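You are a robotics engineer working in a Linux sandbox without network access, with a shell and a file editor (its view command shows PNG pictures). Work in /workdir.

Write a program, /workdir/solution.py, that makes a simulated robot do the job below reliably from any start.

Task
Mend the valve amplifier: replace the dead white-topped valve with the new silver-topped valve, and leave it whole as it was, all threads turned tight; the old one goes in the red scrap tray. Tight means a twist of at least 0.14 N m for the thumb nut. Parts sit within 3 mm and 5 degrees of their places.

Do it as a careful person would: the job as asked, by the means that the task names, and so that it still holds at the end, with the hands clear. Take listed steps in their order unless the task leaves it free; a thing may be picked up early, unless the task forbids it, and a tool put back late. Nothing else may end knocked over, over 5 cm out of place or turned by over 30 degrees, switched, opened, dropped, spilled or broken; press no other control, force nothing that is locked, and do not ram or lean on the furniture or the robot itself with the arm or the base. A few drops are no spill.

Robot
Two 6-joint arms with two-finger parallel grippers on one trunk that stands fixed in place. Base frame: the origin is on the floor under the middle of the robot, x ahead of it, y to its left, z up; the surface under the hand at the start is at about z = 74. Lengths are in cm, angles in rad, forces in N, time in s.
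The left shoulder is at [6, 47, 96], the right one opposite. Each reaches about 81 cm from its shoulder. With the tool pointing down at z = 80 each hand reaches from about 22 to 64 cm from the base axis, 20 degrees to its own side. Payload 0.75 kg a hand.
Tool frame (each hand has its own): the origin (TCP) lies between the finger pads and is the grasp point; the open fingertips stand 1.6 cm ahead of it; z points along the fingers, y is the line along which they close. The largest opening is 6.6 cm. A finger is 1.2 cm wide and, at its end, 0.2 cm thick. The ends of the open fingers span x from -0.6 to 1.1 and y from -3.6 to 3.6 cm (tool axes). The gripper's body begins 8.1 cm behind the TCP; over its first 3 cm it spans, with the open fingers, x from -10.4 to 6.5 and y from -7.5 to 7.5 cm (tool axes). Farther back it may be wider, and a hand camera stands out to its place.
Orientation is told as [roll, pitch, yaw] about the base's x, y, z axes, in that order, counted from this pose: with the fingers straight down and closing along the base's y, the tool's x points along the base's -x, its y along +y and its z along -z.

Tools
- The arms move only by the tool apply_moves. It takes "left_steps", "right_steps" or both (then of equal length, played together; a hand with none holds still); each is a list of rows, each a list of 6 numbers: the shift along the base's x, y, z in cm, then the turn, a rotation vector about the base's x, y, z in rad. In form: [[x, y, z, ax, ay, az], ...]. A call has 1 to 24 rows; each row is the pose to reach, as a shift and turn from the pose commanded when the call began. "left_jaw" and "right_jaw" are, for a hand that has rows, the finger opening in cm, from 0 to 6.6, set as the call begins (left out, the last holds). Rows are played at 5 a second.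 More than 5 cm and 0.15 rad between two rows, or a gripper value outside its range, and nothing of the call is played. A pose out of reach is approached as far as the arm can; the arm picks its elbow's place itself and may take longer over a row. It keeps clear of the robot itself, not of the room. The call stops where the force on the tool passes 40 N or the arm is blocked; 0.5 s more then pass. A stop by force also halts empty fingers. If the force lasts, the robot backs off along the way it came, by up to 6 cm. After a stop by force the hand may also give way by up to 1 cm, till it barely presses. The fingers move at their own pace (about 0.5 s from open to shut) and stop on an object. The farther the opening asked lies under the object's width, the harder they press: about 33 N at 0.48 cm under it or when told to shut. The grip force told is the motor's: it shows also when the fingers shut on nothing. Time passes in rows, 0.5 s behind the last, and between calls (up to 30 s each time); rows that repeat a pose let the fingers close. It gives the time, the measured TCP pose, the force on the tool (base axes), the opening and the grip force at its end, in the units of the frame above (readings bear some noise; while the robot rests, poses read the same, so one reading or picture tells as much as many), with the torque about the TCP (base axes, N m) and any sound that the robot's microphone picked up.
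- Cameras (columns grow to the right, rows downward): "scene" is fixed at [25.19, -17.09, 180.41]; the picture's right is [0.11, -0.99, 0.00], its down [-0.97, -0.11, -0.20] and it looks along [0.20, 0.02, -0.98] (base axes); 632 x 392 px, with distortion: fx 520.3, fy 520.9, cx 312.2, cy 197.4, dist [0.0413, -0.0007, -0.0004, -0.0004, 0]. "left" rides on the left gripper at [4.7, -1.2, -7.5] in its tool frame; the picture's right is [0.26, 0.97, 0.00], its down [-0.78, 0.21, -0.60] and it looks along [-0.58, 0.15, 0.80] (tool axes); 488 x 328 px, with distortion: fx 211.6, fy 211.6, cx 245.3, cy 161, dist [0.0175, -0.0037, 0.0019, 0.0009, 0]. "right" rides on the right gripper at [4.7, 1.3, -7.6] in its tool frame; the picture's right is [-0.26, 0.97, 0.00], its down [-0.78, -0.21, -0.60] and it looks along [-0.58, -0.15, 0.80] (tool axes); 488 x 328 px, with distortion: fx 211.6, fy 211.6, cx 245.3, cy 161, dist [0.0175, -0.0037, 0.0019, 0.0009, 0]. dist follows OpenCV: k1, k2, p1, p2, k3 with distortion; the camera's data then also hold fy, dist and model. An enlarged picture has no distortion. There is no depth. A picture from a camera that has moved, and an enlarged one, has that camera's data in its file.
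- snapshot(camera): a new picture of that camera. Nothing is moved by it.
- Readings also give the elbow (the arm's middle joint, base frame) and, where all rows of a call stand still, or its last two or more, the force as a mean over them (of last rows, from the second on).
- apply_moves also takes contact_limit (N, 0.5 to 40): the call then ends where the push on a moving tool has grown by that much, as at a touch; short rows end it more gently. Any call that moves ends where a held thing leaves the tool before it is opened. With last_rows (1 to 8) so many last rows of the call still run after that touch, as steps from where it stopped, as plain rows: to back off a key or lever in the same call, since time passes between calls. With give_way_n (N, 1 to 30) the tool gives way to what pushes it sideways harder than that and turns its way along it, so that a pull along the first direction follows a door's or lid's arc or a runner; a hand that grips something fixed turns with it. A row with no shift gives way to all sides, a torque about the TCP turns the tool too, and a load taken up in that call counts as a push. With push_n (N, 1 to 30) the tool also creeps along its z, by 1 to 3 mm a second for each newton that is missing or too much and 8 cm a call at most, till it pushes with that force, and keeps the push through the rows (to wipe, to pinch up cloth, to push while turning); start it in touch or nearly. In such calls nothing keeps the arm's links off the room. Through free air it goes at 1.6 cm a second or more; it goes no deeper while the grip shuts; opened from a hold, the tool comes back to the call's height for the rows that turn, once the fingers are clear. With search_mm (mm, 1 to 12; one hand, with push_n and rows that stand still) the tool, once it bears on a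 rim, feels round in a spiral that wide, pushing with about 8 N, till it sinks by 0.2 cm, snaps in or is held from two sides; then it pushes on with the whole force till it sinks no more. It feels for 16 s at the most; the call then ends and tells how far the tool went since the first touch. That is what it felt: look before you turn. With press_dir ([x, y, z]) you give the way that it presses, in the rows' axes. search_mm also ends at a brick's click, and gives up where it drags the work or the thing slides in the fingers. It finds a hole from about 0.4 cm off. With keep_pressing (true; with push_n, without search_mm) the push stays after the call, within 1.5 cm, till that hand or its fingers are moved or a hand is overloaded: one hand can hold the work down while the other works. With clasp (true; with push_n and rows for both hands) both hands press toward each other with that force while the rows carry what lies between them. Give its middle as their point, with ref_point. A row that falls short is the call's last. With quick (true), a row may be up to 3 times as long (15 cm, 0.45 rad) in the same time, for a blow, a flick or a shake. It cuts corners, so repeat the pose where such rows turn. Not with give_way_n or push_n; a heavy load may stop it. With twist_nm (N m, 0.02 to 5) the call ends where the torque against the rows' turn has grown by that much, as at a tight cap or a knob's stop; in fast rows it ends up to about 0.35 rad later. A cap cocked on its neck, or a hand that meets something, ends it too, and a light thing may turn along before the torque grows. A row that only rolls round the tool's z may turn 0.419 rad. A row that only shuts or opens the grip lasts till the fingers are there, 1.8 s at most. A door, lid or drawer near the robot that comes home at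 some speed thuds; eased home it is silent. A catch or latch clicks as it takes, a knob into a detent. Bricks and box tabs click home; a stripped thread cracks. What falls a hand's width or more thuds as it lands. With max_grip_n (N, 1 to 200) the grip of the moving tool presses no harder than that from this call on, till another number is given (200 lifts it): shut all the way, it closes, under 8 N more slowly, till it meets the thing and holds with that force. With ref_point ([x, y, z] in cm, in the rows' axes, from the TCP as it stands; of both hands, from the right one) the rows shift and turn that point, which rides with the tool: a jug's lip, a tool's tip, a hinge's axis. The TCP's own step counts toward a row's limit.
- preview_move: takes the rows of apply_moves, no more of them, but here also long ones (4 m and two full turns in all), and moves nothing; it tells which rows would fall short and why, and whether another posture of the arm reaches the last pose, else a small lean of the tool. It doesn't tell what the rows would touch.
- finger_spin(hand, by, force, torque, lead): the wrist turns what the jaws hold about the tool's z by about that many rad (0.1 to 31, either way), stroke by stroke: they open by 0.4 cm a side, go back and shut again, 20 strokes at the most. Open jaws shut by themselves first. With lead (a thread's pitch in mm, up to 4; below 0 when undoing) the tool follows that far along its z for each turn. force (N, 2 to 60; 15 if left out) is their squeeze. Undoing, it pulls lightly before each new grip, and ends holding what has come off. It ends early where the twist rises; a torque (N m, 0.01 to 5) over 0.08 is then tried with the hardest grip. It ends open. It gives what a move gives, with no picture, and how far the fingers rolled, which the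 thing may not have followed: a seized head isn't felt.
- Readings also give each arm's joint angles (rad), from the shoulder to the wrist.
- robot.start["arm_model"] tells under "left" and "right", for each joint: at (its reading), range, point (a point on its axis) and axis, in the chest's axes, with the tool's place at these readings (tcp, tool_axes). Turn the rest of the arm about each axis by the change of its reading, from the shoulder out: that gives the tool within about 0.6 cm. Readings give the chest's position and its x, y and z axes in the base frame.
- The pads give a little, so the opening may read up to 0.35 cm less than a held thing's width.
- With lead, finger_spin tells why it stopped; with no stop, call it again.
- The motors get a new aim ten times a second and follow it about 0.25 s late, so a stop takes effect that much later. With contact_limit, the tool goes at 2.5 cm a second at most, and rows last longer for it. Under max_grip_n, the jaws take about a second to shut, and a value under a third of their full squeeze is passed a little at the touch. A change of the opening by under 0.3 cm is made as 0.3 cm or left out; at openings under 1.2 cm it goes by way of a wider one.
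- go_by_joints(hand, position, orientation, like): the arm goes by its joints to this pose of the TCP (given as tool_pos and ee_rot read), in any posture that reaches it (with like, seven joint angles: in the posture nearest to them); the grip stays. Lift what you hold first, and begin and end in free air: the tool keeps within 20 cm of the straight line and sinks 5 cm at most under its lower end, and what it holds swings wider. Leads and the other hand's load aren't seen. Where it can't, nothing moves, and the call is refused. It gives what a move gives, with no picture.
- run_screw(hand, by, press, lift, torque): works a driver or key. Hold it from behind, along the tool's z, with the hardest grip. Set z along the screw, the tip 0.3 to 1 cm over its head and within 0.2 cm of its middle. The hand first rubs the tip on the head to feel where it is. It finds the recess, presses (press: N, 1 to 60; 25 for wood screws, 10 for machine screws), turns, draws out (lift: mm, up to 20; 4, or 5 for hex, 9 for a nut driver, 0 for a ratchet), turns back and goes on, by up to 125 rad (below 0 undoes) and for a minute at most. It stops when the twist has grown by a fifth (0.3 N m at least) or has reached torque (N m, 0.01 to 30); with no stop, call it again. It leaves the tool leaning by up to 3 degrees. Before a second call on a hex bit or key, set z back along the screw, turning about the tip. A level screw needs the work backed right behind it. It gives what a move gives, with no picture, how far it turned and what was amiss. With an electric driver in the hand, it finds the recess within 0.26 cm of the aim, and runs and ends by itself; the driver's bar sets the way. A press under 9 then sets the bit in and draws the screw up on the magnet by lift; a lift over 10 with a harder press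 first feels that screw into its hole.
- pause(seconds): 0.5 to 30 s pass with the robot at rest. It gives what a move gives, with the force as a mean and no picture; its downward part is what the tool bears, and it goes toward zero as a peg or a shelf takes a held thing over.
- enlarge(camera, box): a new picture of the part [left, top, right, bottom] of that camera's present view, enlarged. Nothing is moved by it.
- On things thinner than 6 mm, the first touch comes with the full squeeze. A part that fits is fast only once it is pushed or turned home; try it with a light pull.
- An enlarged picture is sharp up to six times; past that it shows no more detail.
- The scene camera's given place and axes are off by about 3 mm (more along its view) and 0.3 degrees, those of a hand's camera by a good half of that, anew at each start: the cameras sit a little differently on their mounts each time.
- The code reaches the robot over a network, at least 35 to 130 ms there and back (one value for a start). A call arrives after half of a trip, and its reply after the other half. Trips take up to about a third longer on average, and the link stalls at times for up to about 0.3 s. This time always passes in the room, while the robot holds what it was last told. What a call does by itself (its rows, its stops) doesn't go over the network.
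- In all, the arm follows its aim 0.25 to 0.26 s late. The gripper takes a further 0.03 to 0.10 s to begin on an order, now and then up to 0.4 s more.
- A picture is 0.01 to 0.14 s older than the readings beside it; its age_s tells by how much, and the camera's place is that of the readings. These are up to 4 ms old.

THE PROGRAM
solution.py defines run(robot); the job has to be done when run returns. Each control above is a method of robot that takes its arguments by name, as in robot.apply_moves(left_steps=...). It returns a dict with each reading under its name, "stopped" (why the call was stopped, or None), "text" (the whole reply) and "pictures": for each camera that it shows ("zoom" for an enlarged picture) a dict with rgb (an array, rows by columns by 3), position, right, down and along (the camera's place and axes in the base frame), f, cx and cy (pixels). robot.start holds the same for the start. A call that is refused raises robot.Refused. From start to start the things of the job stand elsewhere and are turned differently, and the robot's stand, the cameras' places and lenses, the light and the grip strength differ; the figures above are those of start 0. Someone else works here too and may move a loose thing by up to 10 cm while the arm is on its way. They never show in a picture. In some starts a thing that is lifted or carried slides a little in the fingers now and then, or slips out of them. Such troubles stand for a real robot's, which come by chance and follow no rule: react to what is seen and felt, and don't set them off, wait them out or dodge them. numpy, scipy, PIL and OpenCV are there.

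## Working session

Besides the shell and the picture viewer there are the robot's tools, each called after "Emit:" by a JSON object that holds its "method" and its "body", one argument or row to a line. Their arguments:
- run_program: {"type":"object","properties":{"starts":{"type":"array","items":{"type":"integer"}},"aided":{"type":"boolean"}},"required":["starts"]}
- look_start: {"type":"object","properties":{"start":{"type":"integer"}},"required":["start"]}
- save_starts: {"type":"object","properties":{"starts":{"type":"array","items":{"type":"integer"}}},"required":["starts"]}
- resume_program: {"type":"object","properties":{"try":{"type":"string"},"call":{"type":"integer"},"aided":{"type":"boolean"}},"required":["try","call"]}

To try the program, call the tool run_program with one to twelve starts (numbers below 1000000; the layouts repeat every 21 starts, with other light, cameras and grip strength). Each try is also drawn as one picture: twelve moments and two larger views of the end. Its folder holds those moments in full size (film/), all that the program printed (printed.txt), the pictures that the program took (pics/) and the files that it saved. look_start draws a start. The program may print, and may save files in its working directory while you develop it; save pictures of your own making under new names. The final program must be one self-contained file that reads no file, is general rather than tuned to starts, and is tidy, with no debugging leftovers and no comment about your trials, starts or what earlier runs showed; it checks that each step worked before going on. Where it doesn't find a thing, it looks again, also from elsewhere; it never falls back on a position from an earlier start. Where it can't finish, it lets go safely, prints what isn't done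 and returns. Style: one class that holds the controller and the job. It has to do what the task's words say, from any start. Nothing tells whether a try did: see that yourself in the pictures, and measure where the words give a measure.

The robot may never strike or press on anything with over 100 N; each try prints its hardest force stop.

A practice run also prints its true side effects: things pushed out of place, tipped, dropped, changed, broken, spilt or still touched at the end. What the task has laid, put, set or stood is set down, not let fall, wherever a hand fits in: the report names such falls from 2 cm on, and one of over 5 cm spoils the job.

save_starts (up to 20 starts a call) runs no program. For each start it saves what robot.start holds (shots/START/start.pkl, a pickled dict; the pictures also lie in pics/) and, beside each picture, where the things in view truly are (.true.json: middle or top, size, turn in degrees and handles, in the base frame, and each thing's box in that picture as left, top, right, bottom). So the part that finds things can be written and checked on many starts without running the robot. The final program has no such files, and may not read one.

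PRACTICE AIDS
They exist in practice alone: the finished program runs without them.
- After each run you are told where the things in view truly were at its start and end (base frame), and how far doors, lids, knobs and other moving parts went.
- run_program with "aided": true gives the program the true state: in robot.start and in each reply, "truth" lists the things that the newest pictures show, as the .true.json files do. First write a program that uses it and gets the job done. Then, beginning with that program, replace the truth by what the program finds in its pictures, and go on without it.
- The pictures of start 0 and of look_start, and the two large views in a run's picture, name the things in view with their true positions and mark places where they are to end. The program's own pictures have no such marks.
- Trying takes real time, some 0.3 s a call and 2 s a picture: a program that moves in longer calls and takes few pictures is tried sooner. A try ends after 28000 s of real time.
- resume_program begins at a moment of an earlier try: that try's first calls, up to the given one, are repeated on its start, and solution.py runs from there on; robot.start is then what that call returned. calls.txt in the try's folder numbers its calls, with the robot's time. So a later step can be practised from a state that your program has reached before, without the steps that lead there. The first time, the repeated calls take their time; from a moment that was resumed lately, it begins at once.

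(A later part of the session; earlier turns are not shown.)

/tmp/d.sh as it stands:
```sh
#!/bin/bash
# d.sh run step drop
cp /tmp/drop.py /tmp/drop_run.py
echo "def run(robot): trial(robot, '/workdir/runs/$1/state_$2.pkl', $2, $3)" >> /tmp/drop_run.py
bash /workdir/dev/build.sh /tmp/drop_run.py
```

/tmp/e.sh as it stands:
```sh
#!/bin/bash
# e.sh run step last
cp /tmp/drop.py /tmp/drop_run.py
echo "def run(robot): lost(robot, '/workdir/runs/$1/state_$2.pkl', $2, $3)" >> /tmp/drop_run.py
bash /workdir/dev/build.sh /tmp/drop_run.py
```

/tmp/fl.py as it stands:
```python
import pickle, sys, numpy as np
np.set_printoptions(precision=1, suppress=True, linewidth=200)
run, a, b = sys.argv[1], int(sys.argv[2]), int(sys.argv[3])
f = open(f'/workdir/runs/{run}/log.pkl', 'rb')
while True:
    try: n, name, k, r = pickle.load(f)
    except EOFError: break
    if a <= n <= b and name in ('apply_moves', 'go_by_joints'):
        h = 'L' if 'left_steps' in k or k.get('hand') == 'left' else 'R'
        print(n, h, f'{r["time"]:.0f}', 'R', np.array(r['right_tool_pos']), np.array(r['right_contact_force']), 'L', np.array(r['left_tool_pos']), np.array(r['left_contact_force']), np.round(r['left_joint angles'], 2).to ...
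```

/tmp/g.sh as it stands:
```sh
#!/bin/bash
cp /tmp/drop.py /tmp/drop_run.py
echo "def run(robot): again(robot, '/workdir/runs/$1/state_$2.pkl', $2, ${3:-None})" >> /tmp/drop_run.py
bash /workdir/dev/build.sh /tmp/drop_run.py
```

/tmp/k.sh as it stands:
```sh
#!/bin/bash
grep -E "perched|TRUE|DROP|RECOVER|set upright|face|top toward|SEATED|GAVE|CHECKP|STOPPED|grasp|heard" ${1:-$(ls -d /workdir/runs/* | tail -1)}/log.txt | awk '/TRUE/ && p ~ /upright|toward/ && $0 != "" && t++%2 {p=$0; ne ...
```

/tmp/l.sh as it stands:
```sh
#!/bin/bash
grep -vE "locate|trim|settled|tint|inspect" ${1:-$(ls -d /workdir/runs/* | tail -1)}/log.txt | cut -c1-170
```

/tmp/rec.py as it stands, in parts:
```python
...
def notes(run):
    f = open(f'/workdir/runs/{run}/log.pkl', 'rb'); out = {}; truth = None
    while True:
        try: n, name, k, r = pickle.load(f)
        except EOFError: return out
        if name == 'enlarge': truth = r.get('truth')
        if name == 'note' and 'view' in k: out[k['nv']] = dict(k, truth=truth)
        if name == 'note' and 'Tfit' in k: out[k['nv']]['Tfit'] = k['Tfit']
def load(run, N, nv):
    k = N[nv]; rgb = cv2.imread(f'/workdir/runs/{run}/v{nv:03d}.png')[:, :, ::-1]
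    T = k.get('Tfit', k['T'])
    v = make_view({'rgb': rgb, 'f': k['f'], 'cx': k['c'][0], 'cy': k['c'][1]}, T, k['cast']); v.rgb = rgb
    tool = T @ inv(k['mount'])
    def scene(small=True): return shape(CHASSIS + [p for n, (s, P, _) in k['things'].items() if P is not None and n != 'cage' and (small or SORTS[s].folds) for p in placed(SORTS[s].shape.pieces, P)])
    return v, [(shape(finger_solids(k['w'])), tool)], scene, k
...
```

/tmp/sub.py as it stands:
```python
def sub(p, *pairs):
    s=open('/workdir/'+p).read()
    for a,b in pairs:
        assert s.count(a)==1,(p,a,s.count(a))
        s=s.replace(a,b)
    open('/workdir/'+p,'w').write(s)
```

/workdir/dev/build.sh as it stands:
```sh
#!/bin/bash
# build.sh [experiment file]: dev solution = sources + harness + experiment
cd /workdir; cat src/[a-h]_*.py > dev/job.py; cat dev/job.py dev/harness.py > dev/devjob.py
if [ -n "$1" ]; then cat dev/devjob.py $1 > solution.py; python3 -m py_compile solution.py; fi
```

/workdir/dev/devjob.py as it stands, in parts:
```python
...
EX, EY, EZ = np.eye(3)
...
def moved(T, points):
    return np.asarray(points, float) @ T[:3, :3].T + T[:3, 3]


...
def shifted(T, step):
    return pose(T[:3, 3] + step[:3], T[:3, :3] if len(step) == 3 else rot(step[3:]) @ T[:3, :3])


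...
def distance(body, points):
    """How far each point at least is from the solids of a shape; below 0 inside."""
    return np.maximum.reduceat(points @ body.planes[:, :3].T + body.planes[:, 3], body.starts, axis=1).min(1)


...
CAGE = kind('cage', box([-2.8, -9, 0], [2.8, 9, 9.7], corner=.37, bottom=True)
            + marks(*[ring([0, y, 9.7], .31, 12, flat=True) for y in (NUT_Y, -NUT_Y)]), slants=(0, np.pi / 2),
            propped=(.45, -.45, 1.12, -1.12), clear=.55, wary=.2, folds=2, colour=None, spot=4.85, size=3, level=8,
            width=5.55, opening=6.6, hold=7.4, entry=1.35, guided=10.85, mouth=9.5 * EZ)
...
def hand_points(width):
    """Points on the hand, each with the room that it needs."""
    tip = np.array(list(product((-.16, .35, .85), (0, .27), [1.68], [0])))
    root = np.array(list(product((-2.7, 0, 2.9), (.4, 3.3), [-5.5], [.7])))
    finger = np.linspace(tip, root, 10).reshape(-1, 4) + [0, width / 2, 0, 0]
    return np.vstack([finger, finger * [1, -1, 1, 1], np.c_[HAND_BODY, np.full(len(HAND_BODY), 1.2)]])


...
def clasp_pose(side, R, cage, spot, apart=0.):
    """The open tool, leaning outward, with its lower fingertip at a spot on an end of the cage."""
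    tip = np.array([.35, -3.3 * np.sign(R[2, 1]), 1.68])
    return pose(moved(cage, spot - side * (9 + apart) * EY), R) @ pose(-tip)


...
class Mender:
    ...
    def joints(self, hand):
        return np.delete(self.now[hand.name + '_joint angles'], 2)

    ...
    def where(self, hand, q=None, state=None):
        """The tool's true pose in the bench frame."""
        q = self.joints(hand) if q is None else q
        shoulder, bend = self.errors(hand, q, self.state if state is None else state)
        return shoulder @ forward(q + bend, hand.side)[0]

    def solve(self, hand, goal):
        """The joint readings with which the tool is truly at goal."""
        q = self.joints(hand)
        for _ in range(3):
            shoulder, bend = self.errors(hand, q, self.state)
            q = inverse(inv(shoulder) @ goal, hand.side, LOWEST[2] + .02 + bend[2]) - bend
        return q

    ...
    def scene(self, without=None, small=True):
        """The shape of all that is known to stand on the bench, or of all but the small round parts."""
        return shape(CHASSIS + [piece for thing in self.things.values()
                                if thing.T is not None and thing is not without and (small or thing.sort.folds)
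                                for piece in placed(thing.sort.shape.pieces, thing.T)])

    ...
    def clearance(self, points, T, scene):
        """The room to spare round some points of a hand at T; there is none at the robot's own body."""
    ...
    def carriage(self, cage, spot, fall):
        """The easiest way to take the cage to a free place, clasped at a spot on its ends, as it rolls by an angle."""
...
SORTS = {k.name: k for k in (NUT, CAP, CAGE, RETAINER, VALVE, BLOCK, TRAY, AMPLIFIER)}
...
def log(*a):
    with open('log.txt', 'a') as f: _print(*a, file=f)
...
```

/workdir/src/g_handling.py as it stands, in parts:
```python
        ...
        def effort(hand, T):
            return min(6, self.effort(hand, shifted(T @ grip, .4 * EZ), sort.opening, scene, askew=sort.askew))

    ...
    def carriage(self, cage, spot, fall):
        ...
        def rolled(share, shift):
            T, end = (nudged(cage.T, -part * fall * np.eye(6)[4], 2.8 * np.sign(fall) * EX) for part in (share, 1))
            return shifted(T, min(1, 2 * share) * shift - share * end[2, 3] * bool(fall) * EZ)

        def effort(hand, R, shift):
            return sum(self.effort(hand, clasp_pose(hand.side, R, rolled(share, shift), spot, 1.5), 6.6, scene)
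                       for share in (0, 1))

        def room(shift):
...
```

```bash
cd /workdir; cat > /tmp/cc.py <<'E'
import os; os.chdir('/tmp')
exec(open('/workdir/dev/devjob.py').read())
m = Mender.__new__(Mender); m.__dict__.update(pickle.load(open('/workdir/runs/107_start237/state_14.pkl', 'rb')))
for t in m.things.values(): t.sort = SORTS[t.sort.name]
c = m.things['cage']; scene = m.scene(without=c)
f = open('/workdir/runs/109_start237/log.pkl', 'rb')
while True:
    try: n, name, k, r = pickle.load(f)
    except EOFError: break
    if name == 'apply_moves' and n in (34, 36, 38, 40, 41, 42):
        m.now = r
        for h in m.hands:
            T = m.where(h); P = hand_points(6.6); s = moved(T, P[:, :3]); d = distance(scene, s) - P[:, 3]; i = np.argmin(d)
            print(n, h.name, 'tcp', T[:3, 3], 'nearest', P[i], s[i], round(d[i], 2), 'x', T[:3, 0], 'z', T[:3, 2])
E
python3 /tmp/cc.py; ls runs/109_start237/film
```

```text
34 right tcp [-16.95 -15.48   6.26] nearest [-1.29 -4.92 -1.51  0.31] [-14.45 -19.56   3.98] 2.31 x [-0.96 -0.28  0.02] z [-0.21  0.65 -0.73]
34 left tcp [-15.53  -0.09   6.28] nearest [-11.3   2.4 -10.    1.2] [-3.41  7.33 11.87] 0.41 x [-1.    0.1   0.01] z [-0.07 -0.68 -0.73]
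36 right tcp [-15.45 -14.54   6.27] nearest [-1.29 -4.92 -1.51  0.31] [-12.94 -18.61   3.97] 2.2 x [-0.96 -0.28  0.02] z [-0.21  0.65 -0.73]
36 left tcp [-14.07   0.89   6.27] nearest [-11.3  -0.8 -10.    1.2] [-2.19  5.96 14.11] 0.26 x [-0.99  0.1   0.  ] z [-0.07 -0.68 -0.73]
38 right tcp [-14.03 -13.5    6.23] nearest [-1.29 -4.92 -1.51  0.31] [-11.51 -17.57   3.94] 2.17 x [-0.96 -0.29  0.02] z [-0.21  0.65 -0.73]
38 left tcp [-12.87   1.88   6.22] nearest [-11.3   0.8 -10.    1.2] [-0.85  8.05 12.98] -0.72 x [-0.99  0.1   0.  ] z [-0.07 -0.67 -0.73]
40 right tcp [-12.41 -12.57   6.29] nearest [ 1.76 -4.92 -1.51  0.31] [-12.82 -17.52   4.07] 2.5 x [-0.96 -0.29  0.02] z [-0.21  0.65 -0.73]
40 left tcp [-11.62   2.77   6.24] nearest [-11.3  -0.8 -10.    1.2] [ 0.32  7.76 14.04] -1.14 x [-0.99  0.11  0.01] z [-0.08 -0.68 -0.73]
41 right tcp [-10.41 -12.37   6.2 ] nearest [ 1.76 -4.92 -1.51  0.31] [-10.93 -17.32   4.01] 2.25 x [-0.96 -0.26  0.02] z [-0.19  0.65 -0.73]
41 left tcp [-11.6    2.92   6.17] nearest [-11.3  -0.8 -10.    1.2] [ 0.4   7.77 13.95] -1.05 x [-0.99  0.11  0.01] z [-0.08 -0.67 -0.73]
42 right tcp [-10.26 -12.27   6.2 ] nearest [ 1.76 -4.92 -1.51  0.31] [-10.72 -17.22   4.  ] 2.4 x [-0.96 -0.27  0.01] z [-0.19  0.65 -0.74]
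42 left tcp [-11.74   3.06   6.24] nearest [-11.3  -0.8 -10.    1.2] [ 0.36  7.7  14.02] -1.08 x [-0.99  0.13  0.01] z [-0.1  -0.67 -0.73]
00_996s.png
01_996s.png
02_1049s.png
03_1049s.png
04_1049s.png
05_1108s.png
06_1108s.png
07_1167s.png
08_1167s.png
09_1167s.png
10_1210s.png
11_1210s.png
```

```bash
cd /workdir; cat > /tmp/ed.py <<'E'
exec(open('/tmp/sub.py').read())
sub('/workdir/src/g_handling.py',
("""            return shifted(T, min(1, 2 * share) * shift - share * end[2, 3] * bool(fall) * EZ)
""", """            return shifted(T, min(1, 2 * share) * shift - share * end[2, 3] * EZ if fall else share * shift)
"""),
("""            return sum(self.effort(hand, clasp_pose(hand.side, R, rolled(share, shift), spot, 1.5), 6.6, scene)
                       for share in (0, 1))
""", """            cost = sum(self.effort(hand, clasp_pose(hand.side, R, rolled(share, shift), spot, 1.5), 6.6, scene)
                       for share in (0, 1))
            rooms = (self.clearance(hand_points(6.6), clasp_pose(hand.side, R, rolled(share, shift), spot), scene)
                     for share in shares)
            return cost if cost < np.inf and all(spare > 0 for spare in rooms) else np.inf
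"""))
E
python3 /tmp/ed.py; bash /tmp/e.sh 107_start237 14 "(-18,0,10)"; timeout 550 python3 /tmp/cl.py
```

```text
23.1 -14.2 -5 top [ 1.   -0.09] ['inf 0s', 'inf 4s', '-0.1 1s to [32. -8.]']
23.1 -14.2 -5 top [-1.    0.09] ['inf 8s', '-0.1 1s to [32. -8.]']
22.5 -3 0 top [1. 0.] ['-1.9 1s to [27. -3.]']
22.5 -3 0 top [-1.  0.] ['inf 8s', '-2.3 1s to [31. -6.]']
25 -3 20 top [0.94 0.34] ['-1.8 1s to [30. -6.]']
25 -3 20 top [-0.94 -0.34] ['inf 7s', '2.9 3s to [34. -9.]']
26 -20 -25 top [ 0.91 -0.42] ['inf 2s', 'inf 1s', 'inf 1s']
26 -20 -25 top [-0.91  0.42] ['inf 4s', 'inf 2s', 'inf 1s']
28 8 10 top [0.98 0.17] ['-1.2 1s to [29. -2.]']
28 8 10 top [-0.98 -0.17] ['-1.2 1s to [30. -3.]']
28 -5 50 top [0.64 0.77] ['inf 0s', 'inf 0s', 'inf 0s']
28 -5 50 top [-0.64 -0.77] ['inf 1s', 'inf 0s', 'inf 0s']
30 -10 80 top [0.17 0.98] ['inf 0s', 'inf 0s', 'inf 0s']
30 -10 80 top [-0.17 -0.98] ['inf 0s', 'inf 0s', 'inf 0s']Traceback (most recent call last):
  File "/tmp/ed.py", line 2, in <module>
    sub('/workdir/src/g_handling.py',
    ~~~^^^^^^^^^^^^^^^^^^^^^^^^^^^^^^
    ("""            return shifted(T, min(1, 2 * share) * shift - share * end[2, 3] * bool(fall) * EZ)
    ^^^^^^^^^^^^^^^^^^^^^^^^^^^^^^^^^^^^^^^^^^^^^^^^^^^^^^^^^^^^^^^^^^^^^^^^^^^^^^^^^^^^^^^^^^^^^^^^^^
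    ...<8 lines>...
                return cost if cost < np.inf and all(spare > 0 for spare in rooms) else np.inf
                ^^^^^^^^^^^^^^^^^^^^^^^^^^^^^^^^^^^^^^^^^^^^^^^^^^^^^^^^^^^^^^^^^^^^^^^^^^^^^^
    """))
    ^^^^^
  File "<string>", line 2, in sub
FileNotFoundError: [Errno 2] No such file or directory: '/workdir//workdir/src/g_handling.py'
```

Emit:
{"method": "resume_program", "body": {
  "try": "106_start237",
  "call": 765,
  "aided": true
}}

```text
start 237: the program ran to its end; ended at 1207 s after 164 calls; force stops 1, the hardest at 45 N; side effects: none; picture: runs/110_start237/film.png
truly, at the start (base frame, cm): valve cage middle [45.7, -5.0, 82.6], turned -90.0 degrees; silver-topped valve middle [45.7, -2.6, 81.1], turned -90.0 degrees; silver-topped valve middle [61.4, -30.6, 75.5], turned 145.0 degrees; thumb nut middle [45.7, 2.8, 88.2], turned -90.0 degrees; thumb nut middle [45.7, -12.8, 88.2], turned -90.0 degrees; dead white-topped valve middle [45.7, -7.4, 81.1], turned -90.0 degrees; amp scrap top [46.0, 18.2, 74.4], turned -90.0 degrees; red scrap tray middle [46.0, 18.2, 75.4], turned -90.0 degrees; amplifier chassis middle [48.0, -5.0, 81.3], turned -90.0 degrees
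truly, at the end (base frame, cm): valve cage middle [45.6, -5.1, 82.6], turned -90.0 degrees; push-on cap middle [45.7, 0.6, 86.1], turned -95.0 degrees; thumb nut middle [34.3, 10.7, 74.7], turned -59.0 degrees; dead white-topped valve middle [45.7, 17.9, 75.9], turned -178.0 degrees; amp scrap top [46.4, 18.2, 74.4], turned -90.0 degrees; amplifier chassis middle [47.9, -5.0, 81.3], turned -90.0 degrees; red scrap tray middle [46.4, 18.2, 75.4], turned -90.0 degrees; amplifier leaflet middle [81.6, 1.2, 87.3], turned -88.0 degrees; pickup cover middle [51.5, 51.5, 74.9], turned -90.0 degrees; cream coil middle [47.5, 64.0, 74.6], turned -86.0 degrees
Trouble: the left arm was stopped (stopped in row 1 (left hand): the force on the tool passed its limit at 45 N (the readings are from after the stop); the commanded pose is now the measured one).
```

```bash
cd /workdir; sed -i "s#'/workdir/src/#'src/#" /tmp/ed.py; python3 /tmp/ed.py && bash /tmp/e.sh 107_start237 14 "(-18,0,10)" && timeout 550 python3 /tmp/cl.py
```

```text
23.1 -14.2 -5 top [ 1.   -0.09] ['inf 0s', 'inf 4s', '0.4 3s to [32. -8.]']
23.1 -14.2 -5 top [-1.    0.09] ['inf 8s', '0.4 3s to [32. -8.]']
22.5 -3 0 top [1. 0.] ['-1.8 1s to [27. -3.]']
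22.5 -3 0 top [-1.  0.] ['inf 8s', '-2.2 1s to [31. -6.]']
25 -3 20 top [0.94 0.34] ['-1.8 1s to [30. -6.]']
25 -3 20 top [-0.94 -0.34] ['inf 7s', '3.6 3s to [34. -9.]']
26 -20 -25 top [ 0.91 -0.42] ['inf 2s', 'inf 1s', 'inf 1s']
26 -20 -25 top [-0.91  0.42] ['inf 3s', 'inf 1s', 'inf 1s']
28 8 10 top [0.98 0.17] ['-0.8 1s to [29. -2.]']
28 8 10 top [-0.98 -0.17] ['-1.2 1s to [30. -3.]']
28 -5 50 top [0.64 0.77] ['inf 0s', 'inf 0s', 'inf 0s']
28 -5 50 top [-0.64 -0.77] ['inf 2s', 'inf 0s', 'inf 0s']
30 -10 80 top [0.17 0.98] ['inf 0s', 'inf 0s', 'inf 0s']
30 -10 80 top [-0.17 -0.98] ['inf 0s', 'inf 0s', 'inf 0s']
```

Emit:
{"method": "resume_program", "body": {
  "try": "106_start237",
  "call": 765,
  "aided": true
}}

```text
start 237: the program ran to its end; ended at 1211 s after 177 calls; force stops 0; side effects: none; picture: runs/111_start237/film.png
truly, at the start (base frame, cm): valve cage middle [45.7, -5.0, 82.6], turned -90.0 degrees; silver-topped valve middle [45.7, -2.6, 81.1], turned -90.0 degrees; silver-topped valve middle [61.4, -30.6, 75.5], turned 145.0 degrees; thumb nut middle [45.7, 2.8, 88.2], turned -90.0 degrees; thumb nut middle [45.7, -12.8, 88.2], turned -90.0 degrees; dead white-topped valve middle [45.7, -7.4, 81.1], turned -90.0 degrees; amp scrap top [46.0, 18.2, 74.4], turned -90.0 degrees; red scrap tray middle [46.0, 18.2, 75.4], turned -90.0 degrees; amplifier chassis middle [48.0, -5.0, 81.3], turned -90.0 degrees
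truly, at the end (base frame, cm): valve cage middle [45.6, -5.1, 82.6], turned -90.0 degrees; push-on cap middle [45.7, 0.6, 86.1], turned -95.0 degrees; thumb nut middle [34.3, 10.7, 74.7], turned -59.0 degrees; dead white-topped valve middle [45.7, 17.9, 75.9], turned -178.0 degrees; amp scrap top [46.4, 18.2, 74.4], turned -90.0 degrees; amplifier chassis middle [47.9, -5.0, 81.3], turned -90.0 degrees; red scrap tray middle [46.4, 18.2, 75.4], turned -90.0 degrees; amplifier leaflet middle [81.6, 1.2, 87.3], turned -88.0 degrees; pickup cover middle [51.5, 51.5, 74.9], turned -90.0 degrees; cream coil middle [47.5, 64.0, 74.6], turned -86.0 degrees
```

```bash
cd /workdir; bash /tmp/k.sh; python3 /tmp/fl.py 111_start237 21 60
```

```text
[1006s c578] set upright [-22.59  -9.22   2.8 ] [ 1.   -0.09  0.  ]
[1006s c578] TRUE [(array([-22.42,  -9.05,   2.83]), -95.0, 90, [74.0, 79.6])]
  v506 face n63 mean 58 mod 0.501
[1016s c582] top toward [-1.    0.09 -0.  ]
[1081s c637] TRUE [(array([-13.37,  -3.3 ,   2.85]), -94.0, 90, [74.0, 79.6])]
[1085s c640] set upright [-13.38  -3.6    2.8 ] [ 1.   -0.06  0.  ]
[1085s c640] TRUE [(array([-13.39,  -3.29,   2.85]), -94.0, 90, [74.0, 79.6])]
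  v515 face n64 mean 165 mod 0.729
[1097s c644] top toward [-1.    0.06 -0.  ]
[1156s c698] TRUE [(array([-14.26,  -3.74,   4.95]), -92.0, 0, [74.0, 83.8])]
[1176s c713] grasp cage 5.54 [1.7 0.9 0. ]
[1210s c746] CHECKPOINT 15
[1210s c747] TRUE [(array([0.05, 0.08, 8.66]), -90.0, 0, [77.7, 87.5])]
21 R 1040 R [ 25.2 -24.1  79.7] [-4.  -1.8  4.7] L [28.7 -5.3 86.4] [-2.4  6.8  3.1]  
22 L 1042 R [ 25.2 -24.   79.7] [-4.2 -1.5  3.9] L [28.8 -5.1 79.3] [ 1.2 -1.9  3.5]  
23 R 1043 R [ 25.2 -22.6  79.7] [-3.4 -2.4  5.3] L [28.8 -5.  79.2] [ 0.5 -2.7  3.1]  
24 L 1044 R [ 25.2 -22.6  79.6] [-4.  -3.3  3.9] L [28.6 -6.3 79.1] [-4.8 12.3  3.3]  
25 R 1045 R [ 25.3 -22.5  79.6] [-5.8 -6.6  2.7] L [28.7 -6.3 79.1] [-5.4 13.1  4.4]  
26 L 1046 R [ 25.3 -22.6  79.7] [-4.6 -7.4  3.3] L [28.7 -6.4 79.1] [ 0.5  4.  -7.4]  
27 R 1046 R [ 25.4 -22.6  79.7] [ 0.5 -7.  -7.8] L [28.8 -6.4 79.2] [ 2.4  3.5 -7. ]  
28 L 1047 R [ 25.5 -22.6  79.8] [ 0.1 -9.3 -6.7] L [28.9 -6.4 79.2] [ 3.6  4.8 -6.2]  
29 R 1048 R [ 25.6 -22.6  79.9] [  2.5 -10.7  -6.7] L [29.1 -6.4 79.3] [ 3.3  6.5 -6.6]  
30 L 1049 R [ 25.6 -22.5  79.9] [  5.9 -12.6  -7.2] L [29.2 -6.3 79.3] [ 2.  10.8 -6.1]  
31 R 1050 R [ 25.9 -22.5  79.7] [ -9.6 -20.5  10.1] L [29.2 -6.4 79.3] [ 3.3 10.8 -5.9]  
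32 L 1051 R [ 26.  -22.4  79.7] [ -7.1 -18.    7.4] L [29.4 -6.3 79.4] [ 4.1  4.6 -8.3]  
33 R 1051 R [ 26.8 -22.1  79.7] [ -9.4 -21.    9.4] L [30.  -6.  79.4] [ 4.8  6.5 -6.7]  
34 L 1052 R [ 26.9 -21.9  79.7] [ -5.3 -16.    4.3] L [29.7 -5.8 79.1] [ 6.9 -2.6 -7.1]  
35 R 1053 R [ 27.7 -21.6  79.7] [ -8.  -20.5   9. ] L [29.9 -5.6 79.1] [ 3.9  4.8 -6.1]  
36 L 1054 R [ 27.9 -21.5  79.7] [ -4.5 -15.6   4.8] L [30.  -5.4 79.1] [-1.9 12.1 -7.2]  
37 R 1055 R [ 28.7 -21.2  79.7] [ -7.2 -18.3   5.3] L [30.6 -5.2 79.1] [ 3.9  6.8 -6.3]  
38 L 1056 R [ 28.8 -21.1  79.7] [ -4.3 -17.1   3.1] L [31.  -5.  79.2] [ 1.3  6.3 -7.6]  
39 R 1056 R [ 29.5 -20.7  79.7] [ -6.1 -18.4   3.7] L [31.5 -4.7 79.2] [ 2.5 10.  -7.4]  
40 L 1057 R [ 29.6 -20.6  79.7] [ -4.5 -16.9   3.4] L [31.8 -4.6 79.3] [ 3.1  3.7 -7.4]  
41 R 1058 R [ 30.4 -20.2  79.7] [ -6.3 -20.3   5.1] L [32.4 -4.3 79.3] [ 3.6  6.  -8.5]  
42 L 1059 R [ 30.4 -20.2  79.7] [ -5.3 -16.4   3.5] L [32.7 -4.2 79.3] [ 4.8  2.6 -8.2]  
43 R 1060 R [ 31.1 -19.8  79.7] [ -8.  -21.4   7.9] L [33.3 -3.9 79.3] [ 5.5  5.9 -7.9]  
44 L 1061 R [ 31.1 -19.6  79.7] [ -5.2 -16.6   4.2] L [33.1 -3.6 79.2] [ 6.3 -1.6 -9.7]  
45 R 1062 R [ 31.8 -19.2  79.7] [ -6.4 -18.4   6.3] L [33.5 -3.3 79.1] [ 6.2  2.6 -7.1]  
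46 L 1062 R [ 31.8 -19.   79.7] [ -4.7 -15.8   4.5] L [33.6 -3.2 79.2] [ 2.1  6.4 -7.2]  
47 R 1063 R [ 32.6 -18.6  79.7] [ -6.8 -19.3   5.4] L [34.4 -2.8 79.3] [ 4.4  7.1 -6.5]  
48 L 1064 R [ 32.7 -18.6  79.7] [ -4.8 -16.2   4.4] L [34.6 -2.7 79.3] [ 4.1  2.4 -8.4]  
49 R 1065 R [ 33.4 -18.2  79.7] [ -6.6 -19.2   7.1] L [35.3 -2.4 79.4] [ 5.5  5.7 -9.1]  
50 L 1066 R [ 33.5 -18.1  79.7] [ -5.4 -16.2   4.4] L [35.1 -2.3 79.3] [ 3.7  3.5 -7.8]  
51 R 1066 R [ 34.3 -17.7  79.7] [ -6.9 -18.1   6.7] L [35.7 -1.9 79.3] [ 4.2  6.5 -7.7]  
52 L 1067 R [ 34.3 -17.6  79.7] [ -4.5 -16.1   4.2] L [35.8 -1.9 79.4] [ 4.4  4.4 -8.1]  
53 R 1068 R [ 35.1 -17.3  79.7] [ -5.9 -16.6   3.8] L [36.2 -1.5 79.4] [ 2.7  6.4 -8. ]  
54 L 1069 R [ 35.1 -17.1  79.8] [ -4.7 -15.6   3.5] L [36.3 -1.4 79.4] [ 0.8  7.3 -8.3]  
55 R 1070 R [ 35.1 -17.1  79.8] [  3.  -11.4  -5.9] L [36.5 -1.3 79.4] [ 0.5  7.5 -7.2]  
56 L 1070 R [ 35.2 -17.1  79.9] [ 5.3 -9.1 -8. ] L [36.5 -1.3 79.5] [-0.5  9.6 -6.5]  
57 R 1071 R [ 35.2 -17.   79.9] [  5.2 -10.6  -7.1] L [36.6 -1.3 79.5] [-1.5 10.6 -6.1]  
58 L 1072 R [ 35.2 -17.   79.9] [  4.8 -10.1  -6.6] L [36.6 -1.3 79.6] [ 0.3 10.4 -6.5]  
59 R 1073 R [ 35.2 -17.1  79.9] [ 1.2 -9.2 -6.9] L [36.7 -1.3 79.6] [ 0.   9.5 -6.3]  
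60 L 1074 R [ 35. -17.  80.] [ 3.1 -6.2 -6.5] L [37.  -1.1 79.6] [-0.7  7.1 -6.1]  
```

```bash
cd /workdir; bash /tmp/g.sh 099_start224 14
```

```text
(no output)
```

Emit:
{"method": "resume_program", "body": {
  "try": "098_start224",
  "call": 544,
  "aided": true
}}

```text
start 224: the program ran to its end; ended at 877 s after 125 calls; force stops 0; side effects: none; picture: runs/112_start224/film.png
truly, at the start (base frame, cm): valve cage middle [45.7, -5.0, 82.6], turned -90.0 degrees; silver-topped valve middle [57.2, -26.0, 75.5], turned -81.0 degrees; thumb nut middle [45.7, 2.8, 88.2], turned -90.0 degrees; thumb nut middle [45.7, -12.8, 88.2], turned -90.0 degrees; amp scrap top [46.0, 18.2, 74.4], turned -90.0 degrees; red scrap tray middle [46.0, 18.2, 75.4], turned -90.0 degrees; amplifier chassis middle [48.0, -5.0, 81.3], turned -90.0 degrees
truly, at the end (base frame, cm): valve retainer middle [45.7, -5.0, 85.1], turned -90.0 degrees; valve cage middle [45.6, -5.1, 82.6], turned -90.0 degrees; silver-topped valve middle [45.7, -2.6, 81.1], turned -90.0 degrees; push-on cap middle [45.7, 0.6, 86.1], turned -91.0 degrees; thumb nut middle [34.5, 10.6, 74.7], turned -67.0 degrees; dead white-topped valve middle [45.5, 18.1, 75.9], turned -177.0 degrees; amp scrap top [46.0, 18.2, 74.4], turned -90.0 degrees; amplifier chassis middle [47.9, -5.0, 81.3], turned -90.0 degrees; red scrap tray middle [46.0, 18.2, 75.4], turned -90.0 degrees; amplifier leaflet middle [77.3, -14.1, 87.3], turned -87.0 degrees; pickup cover middle [51.5, 51.5, 74.9], turned -90.0 degrees; cream coil middle [47.5, 64.0, 74.6], turned -86.0 degrees
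Trouble: the cage is not where it was.
```

```bash
cd /workdir; bash /tmp/k.sh; bash /tmp/d.sh 052_start159 4 -5.5
```

```text
[740s c527] RECOVER <run_path>.Trouble: the cage is not where it was
[765s c542] set upright [-24.29  -1.3    4.85] [0. 0. 1.]
[765s c542] TRUE [(array([-24.44,  -1.27,   4.8 ]), -88.0, 0, [74.0, 83.8])]
[823s c596] TRUE [(array([-18.1 ,  -1.53,   4.91]), -87.0, 0, [74.0, 83.8])]
[843s c613] grasp cage 5.54 [ 0.   1.3 -0.3]
[876s c647] CHECKPOINT 15
[876s c648] TRUE [(array([-0.13, -0.31,  8.59]), -90.0, 0, [77.7, 87.5])]
```

Emit:
{"method": "resume_program", "body": {
  "try": "052_start159",
  "call": 248,
  "aided": true
}}

```text
start 159: the program ran to its end; ended at 639 s after 115 calls; force stops 0; side effects: none; picture: runs/113_start159/film.png
truly, at the start (base frame, cm): valve cage middle [45.7, -5.0, 82.6], turned -90.0 degrees; silver-topped valve middle [32.3, 1.4, 75.5], turned -62.0 degrees; thumb nut middle [45.7, 2.8, 88.2], turned -90.0 degrees; thumb nut middle [45.7, -12.8, 88.2], turned -90.0 degrees; dead white-topped valve middle [45.7, -7.4, 81.1], turned -90.0 degrees; amp scrap top [46.0, 18.2, 74.4], turned -90.0 degrees; red scrap tray middle [46.0, 18.2, 75.4], turned -90.0 degrees; amplifier chassis middle [48.0, -5.0, 81.3], turned -90.0 degrees
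truly, at the end (base frame, cm): valve retainer middle [45.7, -5.0, 85.1], turned -90.0 degrees; valve cage middle [31.3, -6.9, 76.8], turned -67.0 degrees; silver-topped valve middle [45.7, -2.6, 81.1], turned -90.0 degrees; silver-topped valve middle [45.5, -27.1, 79.1], turned -24.0 degrees; push-on cap middle [45.7, 0.6, 86.1], turned -90.0 degrees; push-on cap middle [45.7, -10.6, 86.1], turned -90.0 degrees; thumb nut middle [34.6, 10.6, 74.7], turned -63.0 degrees; thumb nut middle [34.3, -26.3, 74.7], turned -134.0 degrees; dead white-topped valve middle [45.7, -7.4, 81.1], turned -90.0 degrees; amp scrap top [46.0, 18.2, 74.4], turned -90.0 degrees; amplifier chassis middle [47.9, -5.0, 81.3], turned -90.0 degrees; amplifier leaflet middle [72.7, -2.4, 87.3], turned -74.0 degrees; red scrap tray middle [46.0, 18.2, 75.4], turned -90.0 degrees; pickup cover middle [51.5, 51.5, 74.9], turned -90.0 degrees; cream coil middle [47.5, 64.0, 74.6], turned -86.0 degrees
Trouble: dropped.
Trouble: the left arm has no free way.
Trouble: the left arm has no free way.
Trouble: the left arm has no free way.
Trouble: the left arm has no free way.
Trouble: the left arm has no free way.
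Trouble: the left arm has no free way.
Trouble: the left arm has no free way.
Trouble: the left arm has no free way.
Trouble: the left arm has no free way.
```

```bash
cd /workdir; bash /tmp/k.sh; bash /tmp/d.sh 057_start164 14 -3
```

```text
[401s c258] grasp cage 5.56 [-4.4 -2.5 -2.4]
[406s c261] DROP at [-5.4   0.55 15.43]
     heard: thud call 14
[407s c263] TRUE [(array([-13.89,   0.25,   3.01]), -66.0, 90, [74.0, 79.6])]
[407s c263] RECOVER <run_path>.Trouble: dropped
[434s c278] set upright [-14.2    0.72   2.8 ] [0.91 0.4  0.  ]
[434s c278] TRUE [(array([-13.51,   0.31,   3.03]), -66.0, 90, [74.0, 79.6])]
  v515 face n55 mean 123 mod 0.624
[439s c281] top toward [-0.92 -0.4  -0.  ]
[462s c292] TRUE [(array([-13.94,  -2.34,   3.06]), -67.0, 90, [74.0, 79.6])]
[467s c297] set upright [-14.36  -1.91   2.8 ] [0.92 0.4  0.  ]
[467s c297] TRUE [(array([-13.98,  -2.37,   3.13]), -67.0, 90, [74.0, 79.6])]
  v523 face n56 mean 127 mod 0.571
[477s c301] top toward [-0.92 -0.39 -0.  ]
[495s c305] RECOVER <run_path>.Trouble: the left arm has no free way
[500s c306] set upright [-14.35  -1.9    2.8 ] [-0.92 -0.39 -0.  ]
[500s c306] TRUE [(array([-14.04,  -2.29,   3.14]), -67.0, 90, [74.0, 79.6])]
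  v527 face n60 mean 82 mod 0.022
[502s c309] top toward [-0.92 -0.39 -0.  ]
[513s c312] RECOVER <run_path>.Trouble: the left arm has no free way
[516s c313] set upright [-14.37  -1.93   2.8 ] [-0.92 -0.4  -0.  ]
[516s c313] TRUE [(array([-14.11,  -2.28,   3.16]), -67.0, 90, [74.0, 79.6])]
  v531 face n61 mean 74 mod 0.020
[520s c316] top toward [-0.92 -0.39 -0.  ]
[530s c319] RECOVER <run_path>.Trouble: the left arm has no free way
[534s c320] set upright [-14.34  -1.87   2.8 ] [-0.92 -0.39 -0.  ]
[534s c320] TRUE [(array([-14.08,  -2.29,   3.14]), -67.0, 90, [74.0, 79.6])]
  v535 face n63 mean 82 mod 0.015
[537s c323] top toward [-0.92 -0.39 -0.  ]
[546s c326] RECOVER <run_path>.Trouble: the left arm has no free way
[550s c327] set upright [-14.37  -1.92   2.8 ] [-0.92 -0.4  -0.  ]
[550s c327] TRUE [(array([-14.05,  -2.29,   3.12]), -67.0, 90, [74.0, 79.6])]
  v539 face n62 mean 72 mod 0.029
[554s c330] top toward [-0.92 -0.39 -0.  ]
[564s c333] RECOVER <run_path>.Trouble: the left arm has no free way
[568s c334] set upright [-14.38  -1.92   2.8 ] [-0.92 -0.4  -0.  ]
[568s c334] TRUE [(array([-14.04,  -2.31,   3.12]), -67.0, 90, [74.0, 79.6])]
  v543 face n61 mean 78 mod 0.019
[571s c337] top toward [-0.92 -0.39 -0.  ]
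[582s c340] RECOVER <run_path>.Trouble: the left arm has no free way
[586s c341] set upright [-14.39  -1.93   2.8 ] [-0.92 -0.4  -0.  ]
[586s c341] TRUE [(array([-13.98,  -2.31,   3.11]), -67.0, 90, [74.0, 79.6])]
  v547 face n61 mean 83 mod 0.025
[589s c344] top toward [-0.92 -0.39 -0.  ]
[600s c347] RECOVER <run_path>.Trouble: the left arm has no free way
```

Emit:
{"method": "resume_program", "body": {
  "try": "057_start164",
  "call": 484,
  "aided": true
}}

```text
start 164: the program ran to its end; ended at 805 s after 139 calls; force stops 0; side effects: none; picture: runs/114_start164/film.png
truly, at the start (base frame, cm): valve cage middle [45.7, -15.0, 82.6], turned -90.0 degrees; silver-topped valve middle [45.7, -12.6, 81.1], turned -90.0 degrees; silver-topped valve middle [54.9, -38.3, 75.5], turned 155.0 degrees; thumb nut middle [45.7, -7.2, 88.2], turned -90.0 degrees; thumb nut middle [45.7, -22.8, 88.2], turned -90.0 degrees; dead white-topped valve middle [45.7, -17.4, 81.1], turned -90.0 degrees; amp scrap top [46.0, 8.2, 74.4], turned -90.0 degrees; red scrap tray middle [46.0, 8.2, 75.4], turned -90.0 degrees; amplifier chassis middle [47.9, -15.0, 81.3], turned -90.0 degrees
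truly, at the end (base frame, cm): valve cage middle [45.7, -14.9, 82.6], turned -90.0 degrees; silver-topped valve middle [45.7, -12.6, 81.1], turned -90.0 degrees; thumb nut middle [34.3, -30.6, 74.7], turned 173.0 degrees; thumb nut middle [34.2, -36.0, 74.7], turned -171.0 degrees; dead white-topped valve middle [45.5, 8.0, 75.9], turned 179.0 degrees; amp scrap top [46.0, 8.2, 74.4], turned -90.0 degrees; amplifier chassis middle [47.9, -15.0, 81.3], turned -90.0 degrees; red scrap tray middle [46.0, 8.2, 75.4], turned -90.0 degrees; amplifier leaflet middle [71.8, -2.6, 87.3], turned -75.0 degrees; pickup cover middle [51.5, 41.5, 74.9], turned -90.0 degrees; cream coil middle [47.5, 54.0, 74.6], turned -86.0 degrees; black coil middle [54.0, 54.0, 74.6], turned -93.0 degrees
Trouble: dropped.
```

```bash
cd /workdir; bash /tmp/k.sh
```

```text
[643s c495] grasp cage 5.56 [-0.2  0.3 -1.9]
[648s c498] DROP at [-3.04  0.02 15.63]
[650s c500] TRUE [(array([-19.87,  -0.52,   2.9 ]), -83.0, 90, [74.0, 79.6])]
[650s c500] RECOVER <run_path>.Trouble: dropped
[680s c518] set upright [-19.5  -0.8   2.8] [0.99 0.12 0.  ]
[680s c518] TRUE [(array([-20.11,  -0.4 ,   2.9 ]), -83.0, 90, [74.0, 79.6])]
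  v518 face n63 mean 89 mod 0.570
[686s c521] top toward [-0.99 -0.12 -0.  ]
[743s c575] TRUE [(array([-12.19,   0.08,   5.11]), -79.0, 0, [74.0, 83.8])]
[775s c593] grasp cage 5.56 [-0.1  1.4 -0.8]
[803s c622] CHECKPOINT 15
[803s c623] TRUE [(array([-0.38,  0.36,  8.85]), -90.0, 0, [77.7, 87.5])]
```

```bash
cd /workdir; bash /tmp/l.sh runs/113_start159 | head -50; ls -d runs/*start159; for d in $(ls -d runs/*start159 | tail -4 | head -3); do echo $d; bash /tmp/k.sh $d 14; done
```

```text
[386s c248] ==== 4 lift the cage off
[386s c248] plan cage 0.47 0.1s right [ 0.72  0.77  1.09  0.27  1.1  -0.97] -> [-17.   2.   0.] [ 1.01  0.54  1.68  0.26  0.71 -0.76]
  v501 spot cage 0.76 n100 [-0.01 -0.    3.8 ] by [-0.01 -0.    0.  ] [-0.  0. -0.] 
[401s c258] grasp cage 5.56 [-4.4 -2.5 -2.4]
[406s c261] DROP at [-5.4   0.55 15.43]
     heard: thud call 14
[407s c263] TRUE [(array([-13.89,   0.25,   3.01]), -66.0, 90, [74.0, 79.6])]
[407s c263] RECOVER <run_path>.Trouble: dropped
  v504 recognise cage 0.89 [-18.69  -1.23   2.92] [ 0.91  0.41 -0.  ] n39 1.7s
  v505 recognise cage 0.79 [ 5.46 -0.8   3.8 ] [-0. -0.  1.] n55 1.8s
  v506 recognise cage 0.58 [-2.04  8.75  4.14] [ 0. -0.  1.] n93 2.0s
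  v508 recognise cage 0.70 [-5.54  3.09  2.52] [-0.9  -0.01  0.44] n46 1.5s
  v509 recognise cage 0.59 [-1.6  14.93  0.22] [0.01 0.   1.  ] n70 1.5s
  v510 recognise cage 0.64 [0.82 0.21 5.3 ] [-0.44 -0.    0.9 ] n113 2.1s
  v511 recognise cage 0.54 [-0.66 -0.19 12.28] [-0.43 -0.01  0.9 ] n168 2.1s
  v513 recognise cage 0.87 [-18.64  -1.24   2.96] [0.91 0.4  0.  ] n90 2.2s
[434s c278] plan cage inf 0.0s
[434s c278] plan cage inf 0.0s
[434s c278] set upright [-14.2    0.72   2.8 ] [0.91 0.4  0.  ]
[434s c278] TRUE [(array([-13.51,   0.31,   3.03]), -66.0, 90, [74.0, 79.6])]
  v515 spot cage 0.84 n158 [-18.63  -1.23   2.93] by [0.01 0.01 0.13] [ 0.1  0.1 -0.1] 
  v515 face n55 mean 123 mod 0.624
[439s c281] top toward [-0.92 -0.4  -0.  ]
[439s c281] TRUE [(array([-13.64,   0.25,   3.06]), -66.0, 90, [74.0, 79.6])]
[462s c292] TRUE [(array([-13.94,  -2.34,   3.06]), -67.0, 90, [74.0, 79.6])]
[462s c292] cpu 9
  v519 recognise cage 0.39 [-5.49 10.5   2.55] [-0.   -0.9   0.44] n86 1.0s
  v521 recognise cage 0.78 [-18.81  -3.83   2.94] [0.92 0.4  0.  ] n86 1.9s
[467s c297] plan cage inf 0.0s
[467s c297] plan cage inf 0.0s
[467s c297] set upright [-14.36  -1.91   2.8 ] [0.92 0.4  0.  ]
[467s c297] TRUE [(array([-13.98,  -2.37,   3.13]), -67.0, 90, [74.0, 79.6])]
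  v523 spot cage 0.86 n159 [-18.83  -3.78   2.88] by [-0.01  0.04  0.08] [ 0.   0.  -0.1] 
  v523 face n56 mean 127 mod 0.571
[477s c301] top toward [-0.92 -0.39 -0.  ]
[477s c301] TRUE [(array([-13.95,  -2.33,   3.13]), -67.0, 90, [74.0, 79.6])]
  v525 spot cage 0.91 n85 [-9.9   0.02  2.8 ] by [ 0.02 -0.02  0.  ] [ 0. -0.  0.] 
[495s c305] RECOVER <run_path>.Trouble: the left arm has no free way
[500s c306] plan cage inf 0.0s
[500s c306] plan cage inf 0.0s
[500s c306] set upright [-14.35  -1.9    2.8 ] [-0.92 -0.39 -0.  ]
[500s c306] TRUE [(array([-14.04,  -2.29,   3.14]), -67.0, 90, [74.0, 79.6])]
  v527 spot cage 0.82 n167 [-9.92  0.08  2.9 ] by [-0.02  0.06  0.1 ] [-0.  -0.2 -0.2] 
  v527 face n60 mean 82 mod 0.022
[502s c309] top toward [-0.92 -0.39 -0.  ]
[502s c309] TRUE [(array([-14.11,  -2.23,   3.17]), -67.0, 90, [74.0, 79.6])]
  v529 spot cage 0.91 n83 [-9.92 -0.01  2.8 ] by [-0.   -0.08  0.  ] [ 0.  -0.   0.3] 
[513s c312] RECOVER <run_path>.Trouble: the left arm has no free way
[516s c313] plan cage inf 0.0s
[516s c313] plan cage inf 0.0s
runs/052_start159
runs/088_start159
runs/090_start159
runs/091_start159
runs/097_start159
runs/104_start159
runs/113_start159
runs/091_start159
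[806s c578] set upright [-13.14   0.41   2.8 ] [0.93 0.37 0.  ]
[806s c578] TRUE [(array([-12.47,   0.31,   2.8 ]), -69.0, 90, [74.0, 79.6])]
  v505 face n55 mean 102 mod 0.579
[816s c582] top toward [-0.93 -0.36 -0.  ]
[875s c647] TRUE [(array([-15.79,   2.6 ,   4.9 ]), -73.0, 0, [74.0, 83.8])]
runs/097_start159
[406s c264] grasp cage 5.56 [-12.3 -11.3  -0.4]
[411s c267] DROP at [-5.47  0.76 15.18]
     heard: thud call 20
[412s c269] TRUE [(array([-13.99,   1.25,   3.  ]), -106.0, 90, [74.0, 79.6])]
[412s c269] RECOVER <run_path>.Trouble: dropped
  v503 perched? 0.52 n93 blemish 0.37 [-3.23  0.51 16.89]
[414s c274] set upright [-14.47   1.63   2.8 ] [ 0.96 -0.29  0.  ]
[414s c274] TRUE [(array([-13.84,   1.1 ,   3.  ]), -106.0, 90, [74.0, 79.6])]
  v508 face n71 mean 143 mod 0.580
[425s c277] top toward [-0.96  0.28 -0.  ]
[482s c331] TRUE [(array([-15.03,  -0.84,   5.04]), -105.0, 0, [74.0, 83.8])]
[498s c342] grasp cage 5.56 [-4.3 -7.8 -0.6]
[509s c355] CHECKPOINT 5
[509s c356] TRUE [(array([-16.79,   1.55,   5.1 ]), -90.0, 0, [74.0, 83.8])]
runs/104_start159
[401s c258] grasp cage 5.56 [ 0.3  0.  -2. ]
[407s c261] DROP at [-5.43  0.53 14.82]
     heard: thud call 14
[408s c263] TRUE [(array([-16.09,   1.65,   3.01]), -76.0, 90, [74.0, 79.6])]
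[408s c263] RECOVER <run_path>.Trouble: dropped
[410s c266] set upright [-16.37   2.02   2.8 ] [0.97 0.24 0.  ]
[410s c266] TRUE [(array([-15.98,   1.65,   3.01]), -76.0, 90, [74.0, 79.6])]
  v506 face n63 mean 105 mod 0.826
[422s c270] top toward [-0.97 -0.25 -0.  ]
[477s c324] TRUE [(array([-13.56,   0.25,   4.95]), -76.0, 0, [74.0, 83.8])]
[494s c336] grasp cage 5.56 [-4.4 -6.7 -1.3]
[505s c349] CHECKPOINT 5
[505s c350] TRUE [(array([-16.57,   1.32,   4.96]), -90.0, 0, [74.0, 83.8])]
```

View /workdir/runs/113_start159/film/11_639s.png

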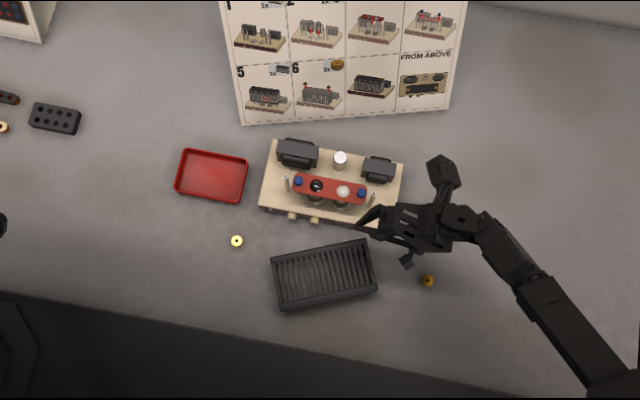

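```bash
cd /workdir; cat > /tmp/cc.py <<'E'
import os; os.chdir('/tmp')
exec(open('/workdir/dev/devjob.py').read())
m = Mender.__new__(Mender); m.__dict__.update(pickle.load(open('/workdir/runs/052_start159/state_4.pkl', 'rb')))
for t in m.things.values(): t.sort = SORTS[t.sort.name]; t.__dict__.setdefault('unrest', .04)
for h in m.hands: h.__dict__.setdefault('balked', [])
c = m.things['cage']; c.fitted = False
f = open('/workdir/runs/113_start159/log.pkl', 'rb'); notes = {}; last = None
while True:
    try: n, name, k, r = pickle.load(f)
    except EOFError: break
    if name != 'note': last = r
    if name == 'note' and 'things' in k: notes[k['nv']] = (k, last)
for nv in (516, 524):
    k, m.now = notes[nv]; c.T = k['things']['cage'][1]; print(nv, c.T[:3, 3], c.T[:3, 2])
    fall = np.arctan2(-c.T[2, 0], c.T[2, 2])
    for way in [(8.3 * EZ + .5 * np.sign(fall) * EX, fall), (1.4 * EZ, 0), (8.3 * EZ, 0)]:
        w = m.carriage(c, *way); print(way, w.cost)
        if w.cost < np.inf:
            print('  to', moved(w.path[-1], CAGE.middle))
            for hand, R in w.stances:
                for h in (0, 4, 7, 9.5, 12):
                    T = shifted(clasp_pose(hand.side, R, c.T, w.spot, 1.5), h * EZ)
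                    print('  ', hand.name, h, m.solve(hand, T), round(m.clearance(hand_points(6.6), T, m.scene()), 2))
print(m.joints(m.left))
E
python3 /tmp/cc.py
```

```text
516 [-9.75  2.68  2.8 ] [-0.92 -0.4  -0.  ]Traceback (most recent call last):
  File "/tmp/cc.py", line 17, in <module>
    w = m.carriage(c, *way); print(way, w.cost)
  File "<string>", line 1442, in carriage
  File "<string>", line 1442, in <genexpr>
  File "<string>", line 1424, in effort
  File "<string>", line 1424, in <genexpr>
  File "<string>", line 939, in effort
  File "<string>", line 767, in solve
  File "<string>", line 743, in joints
KeyError: 'right_joint angles'
```

```bash
cd /workdir; sed -i "s/if name != 'note': last = r/if name != 'note' and 'right_joint angles' in r: last = r/" /tmp/cc.py; python3 /tmp/cc.py
```

```text
516 [-9.75  2.68  2.8 ] [-0.92 -0.4  -0.  ]
(array([-0.5,  0. ,  8.3]), np.float64(-1.5707963267948968)) inf
(array([0. , 0. , 1.4]), 0) inf
(array([0. , 0. , 8.3]), 0) inf
524 [-9.91  0.04  2.8 ] [-0.92 -0.39 -0.  ]
(array([-0.5,  0. ,  8.3]), np.float64(-1.5707963267948968)) inf
(array([0. , 0. , 1.4]), 0) 2.1800058501721136
  to [-11.37 -13.87   2.8 ]
   right 0 [ 0.52  0.54  1.95  1.31  0.68 -0.59] 0.91
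   right 4 [ 0.52  0.44  1.95  1.19  0.72 -0.43] 1.31
   right 7 [ 0.52  0.37  1.94  1.1   0.75 -0.32] 3.83
   right 9.5 [ 0.52  0.32  1.92  1.03  0.79 -0.23] 4.39
   right 12 [ 0.52  0.27  1.89  0.97  0.83 -0.14] 4.39
   left 0 [0.92 0.53 1.98 1.59 0.37 2.64] 1.31
   left 4 [0.92 0.43 1.97 1.36 0.38 2.89] 1.31
   left 7 [0.92 0.36 1.96 1.19 0.4  3.08] 4.02
   left 9.5 [ 0.92  0.3   1.94  1.06  0.43 -3.06] 6.52
   left 12 [ 0.92  0.25  1.92  0.95  0.47 -2.93] 8.61
(array([0. , 0. , 8.3]), 0) inf
[ 0.33 -0.48  2.07  0.    1.48  0.04]
```

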